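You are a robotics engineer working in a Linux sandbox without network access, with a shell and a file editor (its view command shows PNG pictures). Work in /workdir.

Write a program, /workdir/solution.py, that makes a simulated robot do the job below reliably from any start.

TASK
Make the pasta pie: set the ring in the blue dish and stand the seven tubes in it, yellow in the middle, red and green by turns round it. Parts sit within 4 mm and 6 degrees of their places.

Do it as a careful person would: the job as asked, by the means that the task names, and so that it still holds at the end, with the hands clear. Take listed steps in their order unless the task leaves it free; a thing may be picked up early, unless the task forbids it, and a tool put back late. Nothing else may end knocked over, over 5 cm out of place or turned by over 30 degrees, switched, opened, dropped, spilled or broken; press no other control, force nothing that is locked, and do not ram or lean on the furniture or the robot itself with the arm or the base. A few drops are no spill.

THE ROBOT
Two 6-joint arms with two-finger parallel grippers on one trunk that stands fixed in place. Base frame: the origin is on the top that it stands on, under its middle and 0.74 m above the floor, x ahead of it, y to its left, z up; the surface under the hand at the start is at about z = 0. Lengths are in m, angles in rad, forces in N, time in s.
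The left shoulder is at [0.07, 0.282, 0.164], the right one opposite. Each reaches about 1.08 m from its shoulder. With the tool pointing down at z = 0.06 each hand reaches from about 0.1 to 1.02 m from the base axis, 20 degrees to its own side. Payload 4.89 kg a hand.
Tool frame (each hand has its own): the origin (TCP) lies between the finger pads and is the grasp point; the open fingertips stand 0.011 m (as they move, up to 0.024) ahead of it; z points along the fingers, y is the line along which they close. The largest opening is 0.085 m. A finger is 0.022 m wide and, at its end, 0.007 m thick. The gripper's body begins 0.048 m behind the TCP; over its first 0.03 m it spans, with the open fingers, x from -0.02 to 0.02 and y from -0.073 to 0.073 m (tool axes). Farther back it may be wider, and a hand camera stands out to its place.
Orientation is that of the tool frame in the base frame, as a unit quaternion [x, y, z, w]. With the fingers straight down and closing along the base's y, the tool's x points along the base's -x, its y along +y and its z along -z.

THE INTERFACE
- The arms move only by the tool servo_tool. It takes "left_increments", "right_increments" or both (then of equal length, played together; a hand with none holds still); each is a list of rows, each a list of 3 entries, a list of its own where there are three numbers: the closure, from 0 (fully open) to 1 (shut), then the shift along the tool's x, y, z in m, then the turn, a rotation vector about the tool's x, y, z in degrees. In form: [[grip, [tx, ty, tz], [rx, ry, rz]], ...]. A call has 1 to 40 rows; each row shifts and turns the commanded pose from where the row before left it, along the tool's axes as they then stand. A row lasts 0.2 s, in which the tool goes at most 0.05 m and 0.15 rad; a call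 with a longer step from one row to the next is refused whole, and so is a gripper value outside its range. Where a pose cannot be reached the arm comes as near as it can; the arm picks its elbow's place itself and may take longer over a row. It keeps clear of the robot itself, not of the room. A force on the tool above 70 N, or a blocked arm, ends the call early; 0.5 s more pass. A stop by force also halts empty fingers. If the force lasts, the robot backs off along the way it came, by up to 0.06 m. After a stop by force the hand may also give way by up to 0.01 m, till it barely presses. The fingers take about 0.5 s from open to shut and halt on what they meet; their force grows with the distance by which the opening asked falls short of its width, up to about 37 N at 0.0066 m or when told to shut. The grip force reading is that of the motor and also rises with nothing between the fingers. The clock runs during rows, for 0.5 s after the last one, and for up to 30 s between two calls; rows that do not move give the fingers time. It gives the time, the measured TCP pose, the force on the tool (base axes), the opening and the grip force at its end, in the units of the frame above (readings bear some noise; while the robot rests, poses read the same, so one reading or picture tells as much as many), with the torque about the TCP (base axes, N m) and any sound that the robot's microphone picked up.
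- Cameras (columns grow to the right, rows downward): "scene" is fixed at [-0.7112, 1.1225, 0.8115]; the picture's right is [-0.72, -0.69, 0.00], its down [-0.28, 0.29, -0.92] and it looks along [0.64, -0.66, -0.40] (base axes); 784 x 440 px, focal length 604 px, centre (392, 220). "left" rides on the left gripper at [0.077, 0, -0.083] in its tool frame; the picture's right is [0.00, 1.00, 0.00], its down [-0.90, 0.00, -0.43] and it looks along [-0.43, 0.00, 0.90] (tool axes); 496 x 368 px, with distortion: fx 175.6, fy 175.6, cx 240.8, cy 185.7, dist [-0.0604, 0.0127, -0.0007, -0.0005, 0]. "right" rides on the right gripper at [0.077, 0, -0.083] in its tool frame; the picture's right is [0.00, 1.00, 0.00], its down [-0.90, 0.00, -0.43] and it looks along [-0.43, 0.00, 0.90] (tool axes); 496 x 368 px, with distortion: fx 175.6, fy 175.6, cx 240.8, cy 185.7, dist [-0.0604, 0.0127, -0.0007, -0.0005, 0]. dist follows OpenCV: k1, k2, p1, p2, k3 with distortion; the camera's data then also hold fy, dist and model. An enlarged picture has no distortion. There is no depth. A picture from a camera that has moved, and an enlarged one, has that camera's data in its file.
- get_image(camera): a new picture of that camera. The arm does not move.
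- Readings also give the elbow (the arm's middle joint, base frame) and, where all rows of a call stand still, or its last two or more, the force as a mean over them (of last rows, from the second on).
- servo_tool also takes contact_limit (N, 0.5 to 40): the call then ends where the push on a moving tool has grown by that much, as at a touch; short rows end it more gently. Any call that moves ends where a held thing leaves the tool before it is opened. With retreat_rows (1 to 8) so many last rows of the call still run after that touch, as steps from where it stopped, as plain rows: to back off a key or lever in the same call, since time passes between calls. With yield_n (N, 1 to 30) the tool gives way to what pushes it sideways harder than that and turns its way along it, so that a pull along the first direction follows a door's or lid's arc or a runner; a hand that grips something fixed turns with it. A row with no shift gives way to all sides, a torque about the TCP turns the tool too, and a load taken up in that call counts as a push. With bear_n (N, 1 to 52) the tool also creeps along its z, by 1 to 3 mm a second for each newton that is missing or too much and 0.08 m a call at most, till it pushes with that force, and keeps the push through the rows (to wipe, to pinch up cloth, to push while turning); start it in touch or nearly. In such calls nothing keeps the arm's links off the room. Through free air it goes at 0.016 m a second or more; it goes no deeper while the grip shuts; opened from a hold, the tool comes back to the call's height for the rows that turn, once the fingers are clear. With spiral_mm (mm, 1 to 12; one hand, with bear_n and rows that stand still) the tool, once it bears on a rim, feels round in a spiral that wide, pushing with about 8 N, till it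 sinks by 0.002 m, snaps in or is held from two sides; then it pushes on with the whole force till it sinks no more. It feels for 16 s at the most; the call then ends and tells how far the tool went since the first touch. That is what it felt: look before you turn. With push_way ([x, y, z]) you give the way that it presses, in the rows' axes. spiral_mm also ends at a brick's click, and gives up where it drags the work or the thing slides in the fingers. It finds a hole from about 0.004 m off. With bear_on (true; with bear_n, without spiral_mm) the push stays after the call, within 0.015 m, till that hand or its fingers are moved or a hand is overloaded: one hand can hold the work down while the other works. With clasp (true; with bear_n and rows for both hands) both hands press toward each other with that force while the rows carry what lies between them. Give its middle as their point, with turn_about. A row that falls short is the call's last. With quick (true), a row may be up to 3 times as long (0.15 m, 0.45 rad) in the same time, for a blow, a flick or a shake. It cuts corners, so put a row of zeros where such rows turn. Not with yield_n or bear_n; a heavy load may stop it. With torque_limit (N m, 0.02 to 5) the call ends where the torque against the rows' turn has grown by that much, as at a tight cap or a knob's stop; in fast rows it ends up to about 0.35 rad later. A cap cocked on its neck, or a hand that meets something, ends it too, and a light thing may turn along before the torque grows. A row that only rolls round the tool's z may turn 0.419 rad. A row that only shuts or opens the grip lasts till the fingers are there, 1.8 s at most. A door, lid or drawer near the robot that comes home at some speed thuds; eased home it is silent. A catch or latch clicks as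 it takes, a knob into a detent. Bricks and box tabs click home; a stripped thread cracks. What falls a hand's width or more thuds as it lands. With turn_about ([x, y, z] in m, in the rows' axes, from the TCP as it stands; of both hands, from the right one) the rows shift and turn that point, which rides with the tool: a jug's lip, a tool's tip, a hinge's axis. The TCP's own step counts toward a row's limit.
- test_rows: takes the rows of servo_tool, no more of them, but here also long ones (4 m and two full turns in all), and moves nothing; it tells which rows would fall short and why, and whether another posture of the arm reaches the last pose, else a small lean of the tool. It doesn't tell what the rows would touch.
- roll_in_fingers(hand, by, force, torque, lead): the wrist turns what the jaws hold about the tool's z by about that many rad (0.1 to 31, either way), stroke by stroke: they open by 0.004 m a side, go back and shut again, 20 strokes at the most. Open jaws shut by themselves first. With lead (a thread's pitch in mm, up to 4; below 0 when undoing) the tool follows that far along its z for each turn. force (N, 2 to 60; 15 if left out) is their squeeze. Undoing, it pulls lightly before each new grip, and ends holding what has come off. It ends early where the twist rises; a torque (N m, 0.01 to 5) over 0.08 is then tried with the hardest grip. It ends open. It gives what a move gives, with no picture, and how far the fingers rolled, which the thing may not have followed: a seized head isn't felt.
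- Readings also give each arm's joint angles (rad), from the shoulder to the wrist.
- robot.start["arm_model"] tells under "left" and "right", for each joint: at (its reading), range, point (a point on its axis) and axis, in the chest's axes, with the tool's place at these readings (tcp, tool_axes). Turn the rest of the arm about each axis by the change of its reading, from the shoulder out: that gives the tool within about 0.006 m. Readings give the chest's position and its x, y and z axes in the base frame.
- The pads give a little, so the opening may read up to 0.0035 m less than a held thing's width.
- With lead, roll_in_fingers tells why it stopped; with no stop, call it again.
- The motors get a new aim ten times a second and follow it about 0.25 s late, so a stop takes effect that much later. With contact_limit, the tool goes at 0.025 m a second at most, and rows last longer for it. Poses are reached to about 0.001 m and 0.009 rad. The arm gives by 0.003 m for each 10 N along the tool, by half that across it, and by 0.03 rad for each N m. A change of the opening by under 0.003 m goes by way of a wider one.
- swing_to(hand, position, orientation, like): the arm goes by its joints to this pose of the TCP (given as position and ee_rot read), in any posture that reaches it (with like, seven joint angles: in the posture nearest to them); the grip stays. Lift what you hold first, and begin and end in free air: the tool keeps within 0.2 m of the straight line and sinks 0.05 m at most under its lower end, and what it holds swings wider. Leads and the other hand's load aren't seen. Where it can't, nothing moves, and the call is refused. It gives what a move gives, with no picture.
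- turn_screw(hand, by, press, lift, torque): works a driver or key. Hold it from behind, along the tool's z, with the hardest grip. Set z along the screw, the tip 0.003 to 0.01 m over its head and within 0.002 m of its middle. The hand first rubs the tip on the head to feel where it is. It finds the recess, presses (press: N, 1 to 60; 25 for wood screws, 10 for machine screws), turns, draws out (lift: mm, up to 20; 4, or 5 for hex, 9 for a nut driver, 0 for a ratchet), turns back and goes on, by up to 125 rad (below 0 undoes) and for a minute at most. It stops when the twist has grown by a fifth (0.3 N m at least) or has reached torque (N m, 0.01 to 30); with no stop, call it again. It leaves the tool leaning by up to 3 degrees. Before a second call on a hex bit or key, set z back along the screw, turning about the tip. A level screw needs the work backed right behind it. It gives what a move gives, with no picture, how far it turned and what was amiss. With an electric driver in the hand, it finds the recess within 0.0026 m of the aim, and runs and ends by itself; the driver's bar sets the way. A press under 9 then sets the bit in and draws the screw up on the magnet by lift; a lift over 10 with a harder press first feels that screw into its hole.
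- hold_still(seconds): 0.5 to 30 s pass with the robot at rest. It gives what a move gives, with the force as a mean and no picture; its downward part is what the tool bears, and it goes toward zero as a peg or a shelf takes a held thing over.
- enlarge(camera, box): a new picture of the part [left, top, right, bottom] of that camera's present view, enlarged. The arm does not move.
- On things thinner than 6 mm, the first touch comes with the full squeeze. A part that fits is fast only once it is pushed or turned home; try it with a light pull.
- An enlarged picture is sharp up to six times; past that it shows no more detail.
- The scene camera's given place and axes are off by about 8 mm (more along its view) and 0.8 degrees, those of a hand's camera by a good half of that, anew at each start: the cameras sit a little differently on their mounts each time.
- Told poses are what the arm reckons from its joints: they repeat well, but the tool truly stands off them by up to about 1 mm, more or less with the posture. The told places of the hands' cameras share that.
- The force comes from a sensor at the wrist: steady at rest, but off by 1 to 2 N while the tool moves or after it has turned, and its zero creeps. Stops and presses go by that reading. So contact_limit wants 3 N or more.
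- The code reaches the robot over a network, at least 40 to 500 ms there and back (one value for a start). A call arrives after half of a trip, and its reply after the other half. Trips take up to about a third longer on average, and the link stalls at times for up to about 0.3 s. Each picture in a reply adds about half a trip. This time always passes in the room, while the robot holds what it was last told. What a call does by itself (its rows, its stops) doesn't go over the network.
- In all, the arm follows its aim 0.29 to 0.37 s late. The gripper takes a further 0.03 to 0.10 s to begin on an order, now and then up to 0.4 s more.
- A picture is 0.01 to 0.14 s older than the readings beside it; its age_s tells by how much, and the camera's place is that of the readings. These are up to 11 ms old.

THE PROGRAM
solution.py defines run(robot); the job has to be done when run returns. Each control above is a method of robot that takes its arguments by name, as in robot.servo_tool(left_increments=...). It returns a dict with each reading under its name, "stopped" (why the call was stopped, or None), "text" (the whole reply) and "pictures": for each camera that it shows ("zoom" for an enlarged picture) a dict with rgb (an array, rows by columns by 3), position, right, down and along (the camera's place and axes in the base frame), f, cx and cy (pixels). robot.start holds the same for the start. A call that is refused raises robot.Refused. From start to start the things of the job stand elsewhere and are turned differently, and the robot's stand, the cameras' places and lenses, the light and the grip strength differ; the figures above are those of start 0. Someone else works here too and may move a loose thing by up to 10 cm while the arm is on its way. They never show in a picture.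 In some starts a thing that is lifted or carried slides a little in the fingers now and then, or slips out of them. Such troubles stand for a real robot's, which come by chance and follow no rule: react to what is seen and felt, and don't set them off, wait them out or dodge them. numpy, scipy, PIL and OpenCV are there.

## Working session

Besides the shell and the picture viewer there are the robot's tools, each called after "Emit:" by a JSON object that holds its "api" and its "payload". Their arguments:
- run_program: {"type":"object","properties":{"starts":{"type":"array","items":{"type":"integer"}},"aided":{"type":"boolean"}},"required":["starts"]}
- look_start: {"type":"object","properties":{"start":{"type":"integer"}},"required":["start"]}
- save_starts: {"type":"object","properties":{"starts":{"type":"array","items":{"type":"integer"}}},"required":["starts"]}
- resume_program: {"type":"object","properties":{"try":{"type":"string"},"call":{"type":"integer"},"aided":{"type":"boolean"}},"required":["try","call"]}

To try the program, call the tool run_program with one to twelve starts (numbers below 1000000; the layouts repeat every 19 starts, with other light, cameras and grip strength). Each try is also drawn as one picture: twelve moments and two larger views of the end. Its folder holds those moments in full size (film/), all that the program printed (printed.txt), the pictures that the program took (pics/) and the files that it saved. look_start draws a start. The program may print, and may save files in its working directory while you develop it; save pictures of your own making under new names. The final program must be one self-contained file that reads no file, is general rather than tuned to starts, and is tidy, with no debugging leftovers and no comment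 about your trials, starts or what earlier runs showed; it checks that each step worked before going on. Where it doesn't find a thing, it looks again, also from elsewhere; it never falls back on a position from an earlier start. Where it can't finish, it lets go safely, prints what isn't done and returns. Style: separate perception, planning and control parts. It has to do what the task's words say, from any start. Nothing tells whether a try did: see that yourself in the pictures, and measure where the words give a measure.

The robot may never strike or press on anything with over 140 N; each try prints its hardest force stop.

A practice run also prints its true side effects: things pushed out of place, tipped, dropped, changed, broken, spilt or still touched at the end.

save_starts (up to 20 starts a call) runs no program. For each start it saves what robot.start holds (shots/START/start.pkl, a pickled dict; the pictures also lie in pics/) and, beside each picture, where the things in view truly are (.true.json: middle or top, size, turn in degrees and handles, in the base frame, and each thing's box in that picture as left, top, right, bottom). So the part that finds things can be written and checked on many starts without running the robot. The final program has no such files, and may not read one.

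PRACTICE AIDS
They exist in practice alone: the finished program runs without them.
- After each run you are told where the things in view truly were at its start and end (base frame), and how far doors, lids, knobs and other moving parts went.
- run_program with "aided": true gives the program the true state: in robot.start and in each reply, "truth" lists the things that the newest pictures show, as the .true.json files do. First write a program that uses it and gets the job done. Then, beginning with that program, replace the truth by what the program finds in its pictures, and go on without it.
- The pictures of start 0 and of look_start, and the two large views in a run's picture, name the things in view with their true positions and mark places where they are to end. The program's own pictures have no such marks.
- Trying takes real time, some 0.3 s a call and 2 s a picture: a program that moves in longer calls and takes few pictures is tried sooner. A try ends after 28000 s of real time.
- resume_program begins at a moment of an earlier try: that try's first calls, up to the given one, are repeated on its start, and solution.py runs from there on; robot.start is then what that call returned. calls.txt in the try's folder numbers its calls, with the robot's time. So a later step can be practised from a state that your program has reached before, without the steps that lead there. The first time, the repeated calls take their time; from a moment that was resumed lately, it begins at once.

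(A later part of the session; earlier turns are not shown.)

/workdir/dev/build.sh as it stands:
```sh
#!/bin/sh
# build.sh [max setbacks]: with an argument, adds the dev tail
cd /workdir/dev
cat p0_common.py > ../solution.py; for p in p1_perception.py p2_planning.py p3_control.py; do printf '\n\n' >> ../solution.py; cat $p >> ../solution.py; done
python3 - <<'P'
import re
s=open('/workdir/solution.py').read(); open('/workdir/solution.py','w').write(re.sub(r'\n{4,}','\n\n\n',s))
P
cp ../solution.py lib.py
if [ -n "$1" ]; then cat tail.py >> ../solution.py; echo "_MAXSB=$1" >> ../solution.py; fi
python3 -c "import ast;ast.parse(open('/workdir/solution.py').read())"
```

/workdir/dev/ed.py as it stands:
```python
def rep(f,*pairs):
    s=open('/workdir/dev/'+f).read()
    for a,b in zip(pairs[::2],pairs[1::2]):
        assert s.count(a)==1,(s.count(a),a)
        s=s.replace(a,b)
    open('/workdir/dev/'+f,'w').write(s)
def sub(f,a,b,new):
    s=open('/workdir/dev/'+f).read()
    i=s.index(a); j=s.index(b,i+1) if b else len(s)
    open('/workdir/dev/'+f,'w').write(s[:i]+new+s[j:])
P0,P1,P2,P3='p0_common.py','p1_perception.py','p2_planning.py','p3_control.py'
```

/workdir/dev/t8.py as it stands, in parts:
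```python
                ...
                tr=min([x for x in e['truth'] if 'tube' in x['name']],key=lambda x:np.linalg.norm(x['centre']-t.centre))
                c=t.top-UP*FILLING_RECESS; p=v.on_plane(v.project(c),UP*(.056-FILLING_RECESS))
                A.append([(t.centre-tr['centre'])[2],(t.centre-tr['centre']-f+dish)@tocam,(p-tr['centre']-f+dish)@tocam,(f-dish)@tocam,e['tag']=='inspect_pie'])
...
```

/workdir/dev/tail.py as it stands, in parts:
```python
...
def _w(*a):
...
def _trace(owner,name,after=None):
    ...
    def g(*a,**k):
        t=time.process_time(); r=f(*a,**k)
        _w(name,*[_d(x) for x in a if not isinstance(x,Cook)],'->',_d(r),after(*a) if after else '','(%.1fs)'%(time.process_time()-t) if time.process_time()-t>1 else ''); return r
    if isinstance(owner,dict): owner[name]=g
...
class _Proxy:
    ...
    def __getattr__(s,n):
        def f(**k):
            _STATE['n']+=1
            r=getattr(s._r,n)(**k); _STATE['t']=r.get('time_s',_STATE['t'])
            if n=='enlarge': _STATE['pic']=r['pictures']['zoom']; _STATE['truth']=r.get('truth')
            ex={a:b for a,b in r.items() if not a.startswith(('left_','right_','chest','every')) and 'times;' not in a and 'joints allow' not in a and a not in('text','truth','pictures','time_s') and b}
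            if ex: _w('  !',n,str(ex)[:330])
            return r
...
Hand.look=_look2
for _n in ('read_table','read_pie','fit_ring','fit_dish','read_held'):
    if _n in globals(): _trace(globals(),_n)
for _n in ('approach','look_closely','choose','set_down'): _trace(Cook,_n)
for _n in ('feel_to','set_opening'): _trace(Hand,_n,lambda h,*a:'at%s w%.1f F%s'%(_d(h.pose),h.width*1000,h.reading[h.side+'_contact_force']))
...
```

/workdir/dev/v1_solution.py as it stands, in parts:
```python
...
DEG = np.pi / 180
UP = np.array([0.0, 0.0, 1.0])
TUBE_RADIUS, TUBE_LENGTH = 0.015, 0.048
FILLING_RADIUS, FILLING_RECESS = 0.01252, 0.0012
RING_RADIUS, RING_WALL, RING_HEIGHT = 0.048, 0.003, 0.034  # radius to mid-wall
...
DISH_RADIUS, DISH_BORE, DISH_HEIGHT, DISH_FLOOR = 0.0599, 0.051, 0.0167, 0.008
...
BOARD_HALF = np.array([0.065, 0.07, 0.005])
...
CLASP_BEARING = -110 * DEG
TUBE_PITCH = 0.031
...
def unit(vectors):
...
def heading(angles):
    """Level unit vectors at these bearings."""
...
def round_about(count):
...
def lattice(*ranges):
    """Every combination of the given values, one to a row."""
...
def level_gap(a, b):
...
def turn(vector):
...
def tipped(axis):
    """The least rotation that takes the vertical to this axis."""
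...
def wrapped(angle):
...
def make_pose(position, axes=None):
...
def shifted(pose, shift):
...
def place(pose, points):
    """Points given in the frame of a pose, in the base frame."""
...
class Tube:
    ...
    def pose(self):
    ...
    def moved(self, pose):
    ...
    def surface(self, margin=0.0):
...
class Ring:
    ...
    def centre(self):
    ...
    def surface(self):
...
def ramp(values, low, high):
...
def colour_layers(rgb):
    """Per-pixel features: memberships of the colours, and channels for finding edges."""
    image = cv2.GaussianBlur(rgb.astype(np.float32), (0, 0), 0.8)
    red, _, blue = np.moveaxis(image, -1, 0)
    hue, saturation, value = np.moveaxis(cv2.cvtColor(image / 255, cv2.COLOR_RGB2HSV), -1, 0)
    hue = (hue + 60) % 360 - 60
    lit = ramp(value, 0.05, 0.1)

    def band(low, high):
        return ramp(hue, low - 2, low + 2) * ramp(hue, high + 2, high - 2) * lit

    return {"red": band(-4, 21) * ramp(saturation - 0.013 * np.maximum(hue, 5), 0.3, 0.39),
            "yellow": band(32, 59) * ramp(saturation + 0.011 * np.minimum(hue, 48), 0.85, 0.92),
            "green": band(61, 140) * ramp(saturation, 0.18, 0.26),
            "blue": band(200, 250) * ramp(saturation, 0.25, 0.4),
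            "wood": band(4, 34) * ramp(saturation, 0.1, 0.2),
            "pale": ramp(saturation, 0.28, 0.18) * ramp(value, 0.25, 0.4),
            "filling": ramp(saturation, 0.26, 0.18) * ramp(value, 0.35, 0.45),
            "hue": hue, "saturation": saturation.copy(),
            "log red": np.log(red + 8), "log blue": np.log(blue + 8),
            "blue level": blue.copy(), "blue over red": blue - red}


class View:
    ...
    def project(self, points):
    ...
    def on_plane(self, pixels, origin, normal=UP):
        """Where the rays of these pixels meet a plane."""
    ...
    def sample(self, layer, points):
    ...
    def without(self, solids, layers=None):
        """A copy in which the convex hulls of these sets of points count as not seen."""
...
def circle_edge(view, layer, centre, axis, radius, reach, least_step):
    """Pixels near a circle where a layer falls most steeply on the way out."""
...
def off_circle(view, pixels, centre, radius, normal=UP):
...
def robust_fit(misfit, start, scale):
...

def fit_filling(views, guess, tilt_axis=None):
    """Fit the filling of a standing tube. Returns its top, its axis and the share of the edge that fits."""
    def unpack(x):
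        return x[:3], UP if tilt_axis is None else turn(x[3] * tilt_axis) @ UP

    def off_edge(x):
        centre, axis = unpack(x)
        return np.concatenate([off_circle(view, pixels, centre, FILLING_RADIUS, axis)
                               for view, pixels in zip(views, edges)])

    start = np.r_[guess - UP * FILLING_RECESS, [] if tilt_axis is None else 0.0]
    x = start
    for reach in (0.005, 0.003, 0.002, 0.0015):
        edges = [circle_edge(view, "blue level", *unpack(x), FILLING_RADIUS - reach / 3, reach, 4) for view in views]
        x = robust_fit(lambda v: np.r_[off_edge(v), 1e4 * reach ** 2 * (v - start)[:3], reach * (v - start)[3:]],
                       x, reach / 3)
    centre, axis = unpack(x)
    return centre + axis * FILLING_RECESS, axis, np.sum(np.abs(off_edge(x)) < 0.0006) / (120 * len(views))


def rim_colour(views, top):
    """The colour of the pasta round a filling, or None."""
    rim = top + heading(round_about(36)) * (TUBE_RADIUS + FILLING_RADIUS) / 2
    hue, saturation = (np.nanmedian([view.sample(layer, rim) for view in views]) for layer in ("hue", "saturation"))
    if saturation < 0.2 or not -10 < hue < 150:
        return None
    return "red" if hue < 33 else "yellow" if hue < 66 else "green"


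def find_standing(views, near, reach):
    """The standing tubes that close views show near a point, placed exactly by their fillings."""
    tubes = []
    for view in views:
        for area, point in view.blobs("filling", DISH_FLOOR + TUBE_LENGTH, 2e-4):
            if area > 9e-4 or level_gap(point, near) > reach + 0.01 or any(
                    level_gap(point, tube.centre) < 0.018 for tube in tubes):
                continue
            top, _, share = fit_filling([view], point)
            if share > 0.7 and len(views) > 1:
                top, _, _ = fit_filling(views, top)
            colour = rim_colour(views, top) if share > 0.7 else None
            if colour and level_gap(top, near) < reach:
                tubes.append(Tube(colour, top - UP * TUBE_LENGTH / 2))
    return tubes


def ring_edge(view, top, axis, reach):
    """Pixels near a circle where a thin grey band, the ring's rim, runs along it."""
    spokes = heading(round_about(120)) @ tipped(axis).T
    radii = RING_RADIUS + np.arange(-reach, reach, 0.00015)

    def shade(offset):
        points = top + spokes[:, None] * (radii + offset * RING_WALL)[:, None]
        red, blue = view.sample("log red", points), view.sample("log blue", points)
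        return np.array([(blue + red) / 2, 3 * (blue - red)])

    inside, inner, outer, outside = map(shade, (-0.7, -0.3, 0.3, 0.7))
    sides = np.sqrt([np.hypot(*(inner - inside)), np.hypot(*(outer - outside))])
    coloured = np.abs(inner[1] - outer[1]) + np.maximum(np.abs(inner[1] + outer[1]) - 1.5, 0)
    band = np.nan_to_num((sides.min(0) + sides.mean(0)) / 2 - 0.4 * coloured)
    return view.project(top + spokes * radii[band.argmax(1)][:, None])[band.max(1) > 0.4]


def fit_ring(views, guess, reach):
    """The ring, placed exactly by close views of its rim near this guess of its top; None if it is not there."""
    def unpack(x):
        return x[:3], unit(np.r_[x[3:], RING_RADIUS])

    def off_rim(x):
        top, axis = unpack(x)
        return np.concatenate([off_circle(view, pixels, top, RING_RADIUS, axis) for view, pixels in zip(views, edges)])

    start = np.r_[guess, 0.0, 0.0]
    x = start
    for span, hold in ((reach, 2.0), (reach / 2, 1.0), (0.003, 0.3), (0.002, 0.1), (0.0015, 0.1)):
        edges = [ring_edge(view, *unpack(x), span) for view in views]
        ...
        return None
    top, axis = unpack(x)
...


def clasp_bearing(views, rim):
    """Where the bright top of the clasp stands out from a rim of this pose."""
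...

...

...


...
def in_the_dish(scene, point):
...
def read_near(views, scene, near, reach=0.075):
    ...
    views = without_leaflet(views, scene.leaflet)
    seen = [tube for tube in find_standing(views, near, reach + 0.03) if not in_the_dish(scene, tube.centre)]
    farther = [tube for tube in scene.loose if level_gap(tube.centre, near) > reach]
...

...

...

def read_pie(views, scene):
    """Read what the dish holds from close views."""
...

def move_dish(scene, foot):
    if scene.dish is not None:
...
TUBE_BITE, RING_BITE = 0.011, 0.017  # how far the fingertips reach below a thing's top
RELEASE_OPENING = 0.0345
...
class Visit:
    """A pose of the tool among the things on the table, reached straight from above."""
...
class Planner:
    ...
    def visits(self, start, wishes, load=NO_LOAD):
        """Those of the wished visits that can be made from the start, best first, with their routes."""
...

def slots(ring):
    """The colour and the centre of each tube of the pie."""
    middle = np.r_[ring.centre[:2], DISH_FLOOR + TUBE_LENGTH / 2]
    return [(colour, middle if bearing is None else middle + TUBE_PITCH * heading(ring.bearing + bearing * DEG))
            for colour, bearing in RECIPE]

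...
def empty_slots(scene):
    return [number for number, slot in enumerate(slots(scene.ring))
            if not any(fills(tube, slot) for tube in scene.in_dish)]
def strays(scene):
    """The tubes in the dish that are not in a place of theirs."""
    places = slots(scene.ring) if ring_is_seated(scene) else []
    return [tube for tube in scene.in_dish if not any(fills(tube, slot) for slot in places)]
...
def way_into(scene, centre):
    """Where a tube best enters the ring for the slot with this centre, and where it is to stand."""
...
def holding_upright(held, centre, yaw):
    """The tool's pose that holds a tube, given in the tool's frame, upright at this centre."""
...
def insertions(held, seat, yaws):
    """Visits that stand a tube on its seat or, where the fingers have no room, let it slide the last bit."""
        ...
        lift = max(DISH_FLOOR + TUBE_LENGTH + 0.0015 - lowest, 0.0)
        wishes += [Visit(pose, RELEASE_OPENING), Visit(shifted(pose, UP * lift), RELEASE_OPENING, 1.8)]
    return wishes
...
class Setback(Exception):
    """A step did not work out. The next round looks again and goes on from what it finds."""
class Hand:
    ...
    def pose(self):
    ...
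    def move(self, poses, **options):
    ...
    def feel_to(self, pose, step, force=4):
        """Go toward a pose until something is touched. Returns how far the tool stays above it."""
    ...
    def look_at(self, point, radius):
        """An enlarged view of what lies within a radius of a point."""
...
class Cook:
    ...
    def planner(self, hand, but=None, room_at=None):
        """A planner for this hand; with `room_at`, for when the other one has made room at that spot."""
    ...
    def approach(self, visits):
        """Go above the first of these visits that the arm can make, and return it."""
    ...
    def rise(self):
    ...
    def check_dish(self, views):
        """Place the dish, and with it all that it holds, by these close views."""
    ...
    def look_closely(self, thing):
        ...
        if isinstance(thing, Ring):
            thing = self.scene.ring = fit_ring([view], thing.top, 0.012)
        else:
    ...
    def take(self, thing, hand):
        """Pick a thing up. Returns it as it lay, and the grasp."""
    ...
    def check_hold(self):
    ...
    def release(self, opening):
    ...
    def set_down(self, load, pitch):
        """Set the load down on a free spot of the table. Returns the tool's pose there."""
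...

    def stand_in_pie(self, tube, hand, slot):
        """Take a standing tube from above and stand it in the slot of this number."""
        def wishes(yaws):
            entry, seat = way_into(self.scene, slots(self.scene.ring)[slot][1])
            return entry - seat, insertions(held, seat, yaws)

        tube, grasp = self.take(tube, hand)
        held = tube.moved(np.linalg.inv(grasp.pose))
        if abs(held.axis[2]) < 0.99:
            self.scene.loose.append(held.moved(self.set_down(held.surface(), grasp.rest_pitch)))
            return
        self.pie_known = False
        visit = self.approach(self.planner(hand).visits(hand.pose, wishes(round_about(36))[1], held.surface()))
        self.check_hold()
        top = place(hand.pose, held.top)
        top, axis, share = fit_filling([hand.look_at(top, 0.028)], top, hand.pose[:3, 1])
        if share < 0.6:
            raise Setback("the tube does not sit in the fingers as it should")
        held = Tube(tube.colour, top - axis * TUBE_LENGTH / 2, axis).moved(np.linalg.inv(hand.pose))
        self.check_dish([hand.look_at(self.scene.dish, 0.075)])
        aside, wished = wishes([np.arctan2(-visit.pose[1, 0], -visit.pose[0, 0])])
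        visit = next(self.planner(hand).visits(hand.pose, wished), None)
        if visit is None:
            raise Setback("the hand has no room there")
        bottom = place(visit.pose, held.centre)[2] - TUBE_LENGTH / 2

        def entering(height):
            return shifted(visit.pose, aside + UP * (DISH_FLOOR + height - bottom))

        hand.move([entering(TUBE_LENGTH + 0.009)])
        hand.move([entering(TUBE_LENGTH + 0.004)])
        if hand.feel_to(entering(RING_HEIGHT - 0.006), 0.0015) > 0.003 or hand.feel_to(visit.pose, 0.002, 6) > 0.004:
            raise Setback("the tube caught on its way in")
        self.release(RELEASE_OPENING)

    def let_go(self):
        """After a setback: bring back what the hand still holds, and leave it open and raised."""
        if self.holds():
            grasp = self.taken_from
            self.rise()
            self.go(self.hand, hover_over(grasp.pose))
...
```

View /workdir/dev/a.png

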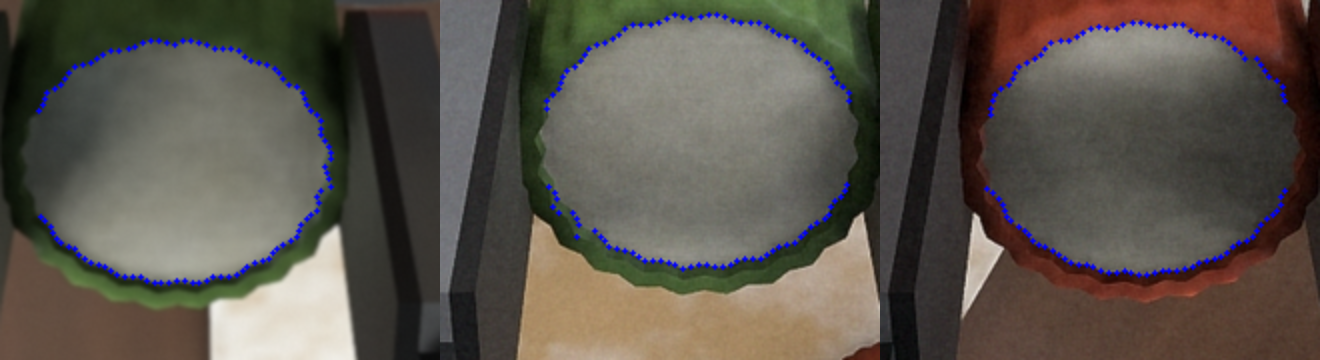

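```bash
cd /workdir/dev && python3 - <<'E'
from ed import *
rep(P0,"= 0.01252, 0.0012","= 0.01272, 0.0015")
rep(P1,'"blue level": blue.copy()','"whiteness": image.min(-1) - image.max(-1) / 2')
sub(P1,"def fit_filling","def rim_colour",'''def fit_filling(views, guess, tilt_axis=None, level_known=False):
    """Fit the filling of a standing tube. Returns its top, its axis and the share of the edge that fits."""
    def unpack(x):
        top = np.r_[x[:2], guess[2]] if level_known else x[:3]
        return top, UP if tilt_axis is None else turn(x[3] * tilt_axis) @ UP

    def off_edge(x):
        """The filling lies below the rim, which hides its near side."""
        top, axis = unpack(x)
        return np.concatenate([np.maximum(*(off_circle(view, pixels, top - axis * depth, FILLING_RADIUS, axis)
                                            for depth in (0.0, FILLING_RECESS))) for view, pixels in zip(views, edges)])

    start = np.r_[guess, 0.0]
    x = start
    for reach in (0.005, 0.003, 0.002, 0.0015):
        edges = [circle_edge(view, "whiteness", *unpack(x), FILLING_RADIUS - reach / 3, reach, 2) for view in views]
        x = robust_fit(lambda v: np.r_[off_edge(v), 1e4 * reach ** 2 * (v - start)[:3], reach * v[3]], x, reach / 3)
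    return *unpack(x), np.sum(np.abs(off_edge(x)) < 0.0006) / (120 * len(views))


''')
E
./build.sh 3; sed -i 's/c=t.top-UP\*FILLING_RECESS; p=v.on_plane(v.project(c),UP\*(.056-FILLING_RECESS))/p=v.on_plane(v.project(t.top),UP*.056)/' t8.py; python3 t8.py 009_start1 009_start9
```

```text
009_start1 36 right [-0.7 -0.4 14.7] [ 1.7 -0. ] 0.92 | no tilt [ 0.5 -0.4 13.2] | true centre [ 1.   0.2 38.5] 0
009_start1 41 right [-0.5 -0.7 13.6] [1.5 0.3] 0.88 | no tilt [ 0.8 -0.8 11.8] | true centre [-0.   0.2 38.1] 0
009_start1 46 right [-0.5 -0.9 14.4] [1.5 0.2] 0.87 | no tilt [ 0.3 -1.  13.2] | true centre [-0.8  0.2 38.1] 1
009_start1 59 right [-2.   0.2 15.3] [1.9 0.1] 0.88 | no tilt [-0.8  0.2 13.6] | true centre [-0.1  0.2 39.2] 0
009_start1 64 right [ 0.2 -0.6 13.9] [1.5 0.4] 0.88 | no tilt [ 1.4 -0.6 12.2] | true centre [ 1.5  0.1 37.3] 0
009_start1 69 right [ 0.1 -0.9 12.3] [1.3 0.3] 0.86 | no tilt [ 1.2 -1.  10.9] | true centre [ 0.9  0.4 36.3] 0
009_start1 74 right [-0.1 -0.6 14. ] [1.9 0.1] 0.89 | no tilt [ 1.1 -0.7 12.3] | true centre [ 0.5  0.5 38. ] 1
009_start1 87 right [-0.5 -0.7 14.7] [1.6 0.1] 0.89 | no tilt [ 0.8 -0.7 12.9] | true centre [ 0.7  0.7 38.5] 0
009_start1 92 left [-1.6  0.2 12.4] [1.1 0.2] 0.85 | no tilt [-1.1  0.2 11.8] | true centre [-0.9 -0.7 36.4] 1
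009_start9 37 right [-0.3 -0.3 14.5] [ 1.9 -0. ] 0.90 | no tilt [ 0.8 -0.3 13. ] | true centre [ 0.1  0.1 38. ] 0
009_start9 42 right [-1.1  0.  13.6] [1.5 0.1] 0.88 | no tilt [-0.2 -0.  12.5] | true centre [-1.  -0.  37.9] 180
009_start9 47 left [-0.3 -0.3 14.2] [1.5 0.3] 0.89 | no tilt [ 0.5 -0.3 13.1] | true centre [ 1.1  0.1 38. ] 1
009_start9 52 left [ 1.   0.1 12.8] [1.2 0. ] 0.86 | no tilt [ 1.7  0.1 11.8] | true centre [ 1.8  0.1 35.7] 0
009_start9 57 right [ 0.7 -0.9 12.2] [1.3 0.3] 0.88 | no tilt [ 1.7 -0.9 10.9] | true centre [ 0.8 -0.8 36. ] 0
009_start9 62 left [ 0.2 -0.1 13.1] [ 1. -0.] 0.82 | no tilt [ 1.3 -0.1 11.7] | true centre [ 0.5  0.4 37. ] 1
009_start9 67 left [-0.5 -0.1 12.7] [1. 0.] 0.84 | no tilt [ 0.2 -0.1 11.9] | true centre [ 0.1 -0.  36.7] 0
[-0.26 -0.17 -0.19  0.21] [1.07 0.47 0.29 0.41]
[ 0.7   0.18 -0.25 -0.53] [0.83 0.48 0.35 0.43]
```

```bash
cd /workdir/dev && python3 - <<'E'
from ed import *
rep(P0,"FILLING_RADIUS, FILLING_RECESS = 0.01272, 0.0015","FILLING_RADIUS, FILLING_DEPTH, LIP_DEPTH = 0.01263, 0.0015, 0.00085")
rep(P1,"(0.0, FILLING_RECESS)","(LIP_DEPTH, FILLING_DEPTH)","below the rim, which","below the pasta's lip, which","reach / 3, reach, 2)","reach / 3, reach, 1)")
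E
./build.sh 3; python3 t8.py 009_start1 009_start9 | cut -c11-
```

```text
 36 right [-0.6 -0.3 14.2] [ 0.2 -0. ] 0.92 | no tilt [-0.4 -0.3 14. ] | true centre [ 1.   0.2 38.5] 0
 41 right [-0.4 -0.7 13.1] [0.1 0.3] 0.88 | no tilt [-0.2 -0.7 12.7] | true centre [-0.   0.2 38.1] 0
 46 right [-0.5 -0.9 13.9] [-0.   0.2] 0.87 | no tilt [-0.6 -0.9 14.1] | true centre [-0.8  0.2 38.1] 1
 59 right [-2.   0.2 14.9] [0.5 0.1] 0.89 | no tilt [-1.7  0.2 14.5] | true centre [-0.1  0.2 39.2] 0
 64 right [ 0.2 -0.5 13.4] [0.1 0.4] 0.89 | no tilt [ 0.5 -0.6 13.1] | true centre [ 1.5  0.1 37.3] 0
 69 right [-0.  -0.9 12.1] [0.1 0.3] 0.86 | no tilt [ 0.2 -0.9 11.9] | true centre [ 0.9  0.4 36.3] 0
 74 right [-0.2 -0.6 13.7] [0.6 0.1] 0.89 | no tilt [ 0.2 -0.6 13.2] | true centre [ 0.5  0.5 38. ] 1
 87 right [-0.4 -0.7 14.1] [0.1 0.1] 0.90 | no tilt [-0.2 -0.7 13.8] | true centre [ 0.7  0.7 38.5] 0
 92 left [-1.7  0.2 12.1] [-0.2  0.2] 0.88 | no tilt [-2.   0.2 12.6] | true centre [-0.9 -0.7 36.4] 1
 37 right [-0.2 -0.2 13.9] [ 0.4 -0. ] 0.93 | no tilt [-0.1 -0.3 13.9] | true centre [ 0.1  0.1 38. ] 0
 42 right [-1.3  0.  13.4] [0.3 0.1] 0.91 | no tilt [-1.3  0.  13.4] | true centre [-1.  -0.  37.9] 180
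 47 left [-0.2 -0.3 13.7] [0.  0.3] 0.89 | no tilt [-0.3 -0.3 13.8] | true centre [ 1.1  0.1 38. ] 1
 52 left [ 1.   0.1 12.3] [-0.2  0. ] 0.86 | no tilt [ 0.8  0.1 12.6] | true centre [ 1.8  0.1 35.7] 0
 57 right [ 0.8 -0.9 11.7] [-0.1  0.3] 0.88 | no tilt [ 0.7 -0.9 11.8] | true centre [ 0.8 -0.8 36. ] 0
 62 left [ 0.2 -0.1 12.7] [-0.3 -0. ] 0.83 | no tilt [ 0.3 -0.1 12.6] | true centre [ 0.5  0.4 37. ] 1
 67 left [-0.5 -0.1 12.4] [-0.3 -0. ] 0.84 | no tilt [-0.7 -0.1 12.7] | true centre [ 0.1 -0.  36.7] 0
32 -0.31  0.21] [0.63 0.37 0.31 0.41]
36 -0.44 -0.53] [0.55 0.51 0.39 0.43]
```

```bash
cd /workdir && sed -n '/read_pie \[v33/,/SETBACK/p' runs/009_start1/trace.txt | grep -E "choose \[[a-z]| in \[|approach|fit_dish|fit_ring" | cut -c1-200;  grep -E "choose \[[a-z].*t90|set_down" -A8 runs/009_start9/trace.txt | cut -c1-200 | head -14
```

```text
        in [] -> None  
  78  146.0 choose [g[244.1  68.6  34. ] t0.0, g[ 442.  -331.3   24. ] t0.0, g[433.6  20.5  24. ] t0.0] -> [g[244.1  68.6  34. ] t0.0, right]  (3.3s)
  80  154.5 approach . -> V([244.1  68.6  70.6] z[ 0.  0. -1.] x[-0.5 -0.9  0. ] o50 c0.0 rp0)  
  83  157.1 approach . -> V([244.8  67.3  71.8] z[ 0.  0. -1.] x[-0.5 -0.9  0. ] o50 c0.0 rp0)  
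  90  170.5 approach . -> V([383.  -73.   68.6] z[ 0.  0. -1.] x[-0.9 -0.3  0. ] o34 c1.5 rp0)  
  92  170.5 fit_dish [v37] [356.  -88.8   0. ] -> [[356.3 -88.7   0. ], [], 0.6000]  
 102  188.4 fit_dish [v38, v39] [356.3 -88.7   0. ] -> [[356.1 -88.6   0. ], [], 0.5167]  
 102  188.4 fit_ring [v38, v39] [356.1 -88.6  42. ] 0.0060 -> ring[357.2 -88.4   8.1] b-109.5 t[-2.  -0.6]  
        in [g[383.5 -72.3  31.8] t0.0] -> None  
 102  188.4 choose [r[318.1  98.3  34.5] t0.0, r[ 498.1 -289.    24. ] t0.0, r[ 344.5 -286.    34. ] t0.0] -> [r[318.1  98.3  34.5] t0.0, right]  (3.0s)
 104  195.2 approach . -> V([318.1  98.3  71.1] z[ 0.  0. -1.] x[-0.7 -0.7  0. ] o50 c0.0 rp0)  
 107  197.7 approach . -> V([317.7  97.2  71.6] z[ 0.  0. -1.] x[-0.7 -0.7  0. ] o50 c0.0 rp0)  
 114  211.7 approach . -> V([ 383.6 -103.8   68.6] z[ 0.  0. -1.] x[-0.3 -0.9  0. ] o34 c1.7 rp0)  
 116  211.7 fit_dish [v42] [356.1 -88.6   0. ] -> [[356.2 -89.1   0. ], [], 0.5417]  
 126  232.0 fit_dish [v43, v44] [356.2 -89.1   0. ] -> [[356.  -88.8   0. ], [], 0.5500]  
 126  232.0 fit_ring [v43, v44] [356.  -88.8  42. ] 0.0060 -> ring[357.3 -88.8   8.8] b-110.0 t[-2.4  0. ]  
        in [r[ 383.1 -103.    32.5] t0.0] -> None  
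 126  232.0 choose [g[ 442.  -331.3   24. ] t0.0, g[433.6  20.5  24. ] t0.0] -> [g[433.6  20.5  24. ] t0.0, right]  (2.1s)
 128  237.4 approach . -> V([433.6  20.5  60.6] z[ 0.  0. -1.] x[-0.9 -0.5  0. ] o50 c0.0 rp0)  
 131  239.8 approach . -> V([433.5  20.   61.8] z[ 0.  0. -1.] x[-0.9 -0.5  0. ] o50 c0.0 rp0)  
 138  254.7 approach . -> V([383.  -72.5  80.7] z[ 0.  0. -1.] x[-0. -1.  0.] o34 c2.0 rp0)  
 140  254.7 fit_dish [v47] [356.  -88.8   0. ] -> [[356.7 -89.    0. ], [], 0.5500]  
 143  259.6 SETBACK the tube caught on its way in ['next_step', 'stand_in_pie']
  79  146.3 choose [r[367.8 228.   15. ] t90.0] 6.5000 -> [r[367.8 228.   15. ] t90.0, right]  (2.1s)
  81  154.6 approach . -> V([365.4 212.8  29.8] z[ 0.1  0.4 -0.9] x[-0.1 -0.9 -0.4] o50 c4.2 rp65)  
  82  154.6 look_closely r[367.8 228.   15. ] t90.0 -> r[367.7 227.3  15. ] t90.0  
  84  157.3 approach . -> V([365.1 212.2  29.8] z[ 0.1  0.4 -0.9] x[-0.2 -0.9 -0.4] o50 c4.2 rp65)  
  85  158.8 set_opening right 0.0500 -> None at[366.1 212.2 135.3] w50.4 F[-0.1, 4.6, -2.3] 
  86  163.2 feel_to right [365.1 212.2  54.8] 0.0050 6 -> -0.0007 at[363.9 212.5  54.1] w50.4 F[0.1, 0.4, 0.4] 
  87  165.9 feel_to right [365.1 212.2  29.8] 0.0030 5 -> 0.0013 at[364.4 211.4  31.1] w50.4 F[0.0, -0.1, -0.2] 
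  88  168.2 set_opening right 0.0220 -> None at[364.4 211.4  31.3] w29.2 F[-0.3, -0.2, 2.6] 
  91  177.1 approach . -> V([189.8  55.   39.4] z[-0.9  0.  -0.4] x[-0.4  0.   0.9] o64 c0.5 rp0)  
--
  95  187.3 set_down . 1.1345 -> [190.1  54.7  40.7]  
  95  187.3 choose [] -> None  
  95  187.3 choose [] 6.5000 -> None  
  95  187.3 choose [g[ 318.7 -314.2   24. ] t0.0, g[445.2 126.6  34. ] t0.0, g[370.5 124.   34. ] t0.0] -> [g[370.5 124.   34. ] t0.0, right]  (3.5s)
```

```bash
cd /workdir/dev && python3 - <<'E'
from ed import *
rep(P1,'''            "filling": ramp(saturation, 0.26, 0.18) * ramp(value, 0.35, 0.45),\n''','')
sub(P1,"def find_standing","def ring_edge",'''def white_discs(view, near, reach, height):
    """Places at this height round which the view turns from white to coloured at a filling's radius."""
    offsets, spokes = np.arange(-reach, reach, 0.0015), heading(round_about(16))
    spots = lattice(near[0] + offsets, near[1] + offsets, [height])
    inner, outer = (view.sample("whiteness", spots[:, None] + spokes * radius) for radius in (0.0105, 0.014))
    scores = np.nan_to_num(ramp((inner - outer) / (np.abs(inner) + 10), 0.1, 0.5)).mean(1)
    while scores.max() > 0.7:
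        spot = spots[np.argmax(scores)]
        scores[level_gap(spots, spot) < 0.015] = 0
        yield spot


def find_standing(views, scene, near, reach):
    """The standing tubes that close views show near a point, placed exactly by their fillings."""
    tubes = []
    for view in views:
        for spot in white_discs(view, near, reach + 0.005, TUBE_LENGTH + 0.006):
            if any(level_gap(spot, tube.centre) < 0.018 for tube in tubes):
                continue
            top, _, share = fit_filling([view], spot)
            colour = rim_colour([view], top) if share > 0.7 else None
            if colour is None or level_gap(top, near) > reach:
                continue
            floors = np.array([DISH_FLOOR] if in_the_dish(scene, top) else [0.0, 2 * BOARD_HALF[2]])
            drop = min(top[2] - TUBE_LENGTH - floors, key=abs)
            if abs(drop) < 0.003:
                top = fit_filling(views, view.on_plane(view.project(top), top - UP * drop), level_known=True)[0]
            tubes.append(Tube(colour, top - UP * TUBE_LENGTH / 2))
    return tubes


''')
sub(P1,"def fit_ring","def clasp_bearing",'''def fit_ring(views, guess, reach, flat=False):
    """The ring, from close views of its rim near this guess of its top; None if it is not there.

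    With `flat`, it is taken to lie level at the height of the guess.
    """
    def unpack(x):
        return (np.r_[x[:2], guess[2]], UP) if flat else (x[:3], unit(np.r_[x[3:], RING_RADIUS]))

    def off_rim(x):
        top, axis = unpack(x)
        return np.concatenate([off_circle(view, pixels, top, RING_RADIUS, axis) for view, pixels in zip(views, edges)])

    start = np.r_[guess, 0.0, 0.0]
    x = start
    for span, hold in ((reach, 0.5), (reach / 2, 0.25), (0.003, 0.08), (0.002, 0.02), (0.0015, 0.02)):
        edges = [ring_edge(view, *unpack(x), span) for view in views]
        x = robust_fit(lambda v: np.r_[off_rim(v), np.repeat(hold * (v - start)[2:], 16)], x, span / 4)
    if np.sum(np.abs(off_rim(x)) < 0.0007) < max(0.6 * len(off_rim(x)), 35 * len(views)):
        return None
    top, axis = unpack(x)
    axes = tipped(axis) @ turn(UP * clasp_bearing(views, make_pose(top, tipped(axis))))
    return Ring(make_pose(top - axis * RING_HEIGHT, axes))


def fit_resting_ring(views, guess, reach, floor):
    """Like fit_ring, for a ring that most likely lies flat on a floor of this height."""
    ring = fit_ring(views, guess, reach)
    if ring and abs(ring.pose[2, 3] - floor) < 0.003 and ring.axis[2] > np.cos(3.5 * DEG):
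        return fit_ring(views, np.r_[ring.top[:2], floor + RING_HEIGHT], 0.003, flat=True) or ring
    return ring


''')
rep(P1,"find_standing(views, near, reach + 0.03)","find_standing(views, scene, near, reach + 0.03)")
sub(P1,"def read_pie","def move_dish",'''def ring_round(views, scene, tubes):
    """The ring in the dish, where these tubes stand in it and hide a part of it."""
    tops = [tube.top + lattice([0], [0], [-0.014, 0])[:, None] + heading(round_about(12)) * 0.016 for tube in tubes]
    bare = [view.without([top.reshape(-1, 3) for top in tops]) for view in views]
    return fit_ring(bare, scene.dish + UP * (DISH_FLOOR + RING_HEIGHT), 0.004, flat=True)


def read_pie(views, scene):
    """Read what the dish holds from close views."""
    was_in = scene.ring is not None and in_the_dish(scene, scene.ring.centre)
    scene.in_dish = find_standing(views, scene, scene.dish, DISH_BORE)
    if was_in and scene.in_dish:
        scene.ring = ring_round(views, scene, scene.in_dish) or scene.ring
    elif (ring := fit_resting_ring(views, scene.dish + UP * (DISH_FLOOR + RING_HEIGHT), 0.006, DISH_FLOOR)) or was_in:
        scene.ring = ring


def place_pie(views, scene):
    """Place the known contents of the dish anew, from views in which the hand hides some of them."""
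    seen = find_standing(views, scene, scene.dish, DISH_BORE)
    again = {old: new for old in scene.in_dish for new in seen if np.linalg.norm(new.centre - old.centre) < 0.004}
    shifts = [new.centre - old.centre for old, new in again.items()]
    if ring := ring_round(views, scene, scene.in_dish):
        shifts.append(ring.centre - scene.ring.centre)
    if shifts:
        move_dish(scene, scene.dish + np.mean(shifts, axis=0) * [1, 1, 0])


''')
rep(P2,'''def slots(ring):
    """The colour and the centre of each tube of the pie."""
    middle = np.r_[ring.centre[:2], DISH_FLOOR + TUBE_LENGTH / 2]
    return [(colour, middle if bearing is None else middle + TUBE_PITCH * heading(ring.bearing + bearing * DEG))
''','''def slots(scene):
    """The colour and the centre of each tube of the pie, midway between those that the dish and the ring give."""
    middle = np.r_[(scene.ring.centre + scene.dish)[:2] / 2, DISH_FLOOR + TUBE_LENGTH / 2]
    clasp = CLASP_BEARING + wrapped(scene.ring.bearing - CLASP_BEARING) / 2
    return [(colour, middle if bearing is None else middle + TUBE_PITCH * heading(clasp + bearing * DEG))
''',"enumerate(slots(scene.ring))","enumerate(slots(scene))","places = slots(scene.ring)","places = slots(scene)",
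"[Visit(pose, RELEASE_OPENING), Visit(shifted(pose, UP * lift), RELEASE_OPENING, 1.8)]","[Visit(pose, RELEASE_OPENING), Visit(shifted(pose, UP * lift), RELEASE_OPENING, 1.5)]")
rep(P3,"thing = self.scene.ring = fit_ring([view], thing.top, 0.012)","thing = self.scene.ring = fit_resting_ring([view], thing.top, 0.012, 0.0)")
sub(P3,"    def stand_in_pie","    def let_go",'''    def stand_in_pie(self, tube, hand, slot):
        """Take a tube and stand it in the slot of this number, or on the table if it could only be taken aslant."""
        tube, grasp = self.take(tube, hand)
        held = tube.moved(np.linalg.inv(grasp.pose))
        if abs(held.axis[2]) < 0.99:
            self.scene.loose.append(held.moved(self.set_down(held.surface(), grasp.rest_pitch)))
            return
        self.pie_known = False
        _, seat = way_into(self.scene, slots(self.scene)[slot][1])
        visit = self.approach(self.planner(hand).visits(hand.pose, insertions(held, seat, round_about(36)),
                                                        held.surface()))
        for _ in range(3):
            held = self.look_at_held(held)
            if self.insert(held, slot, np.arctan2(-visit.pose[1, 0], -visit.pose[0, 0])):
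                self.release(RELEASE_OPENING)
                return
            self.rise()
        raise Setback("the tube caught on its way in")

    def look_at_held(self, held):
        """How a tube sits in the fingers now."""
        self.check_hold()
        top = place(self.hand.pose, held.top)
        top, axis, share = fit_filling([self.hand.look_at(top, 0.028)], top, self.hand.pose[:3, 1])
        if share < 0.6:
            raise Setback("the tube does not sit in the fingers as it should")
        return Tube(held.colour, top - axis * TUBE_LENGTH / 2, axis).moved(np.linalg.inv(self.hand.pose))

    def insert(self, held, slot, yaw):
        """Lower a held tube into its slot by feel. Returns whether it went in."""
        hand, scene = self.hand, self.scene
        view = hand.look_at(scene.dish + UP * 0.025, 0.075)
        self.check_dish([view])
        place_pie([view.without([held.moved(hand.pose).surface(0.001)])], scene)
        entry, seat = way_into(scene, slots(scene)[slot][1])
        visit = next(self.planner(hand).visits(hand.pose, insertions(held, seat, [yaw])), None)
        if visit is None:
            raise Setback("the hand has no room there")
        entering = holding_upright(held, entry, yaw)
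        for height in (0.009, 0.004):
            hand.move([shifted(entering, UP * (TUBE_LENGTH + height))])
        if hand.feel_to(shifted(entering, UP * (RING_HEIGHT - 0.006)), 0.0015) > 0.003:
            return False
        hand.feel_to(visit.pose, 0.002, 5)
        return place(hand.pose, held.centre)[2] - seat[2] < TUBE_BITE + 0.006

''')
rep('tail.py',"'choose','set_down')","'choose','set_down','look_at_held')","'read_held'","'way_into'",
"        _w(name,*[","        if name!='choose' or a[1]: _w(name,*[","and 'times;' not in a","and 'times;' not in a and 'stopped in' not in a")
E
./build.sh 8
```

```text
(no output)
```

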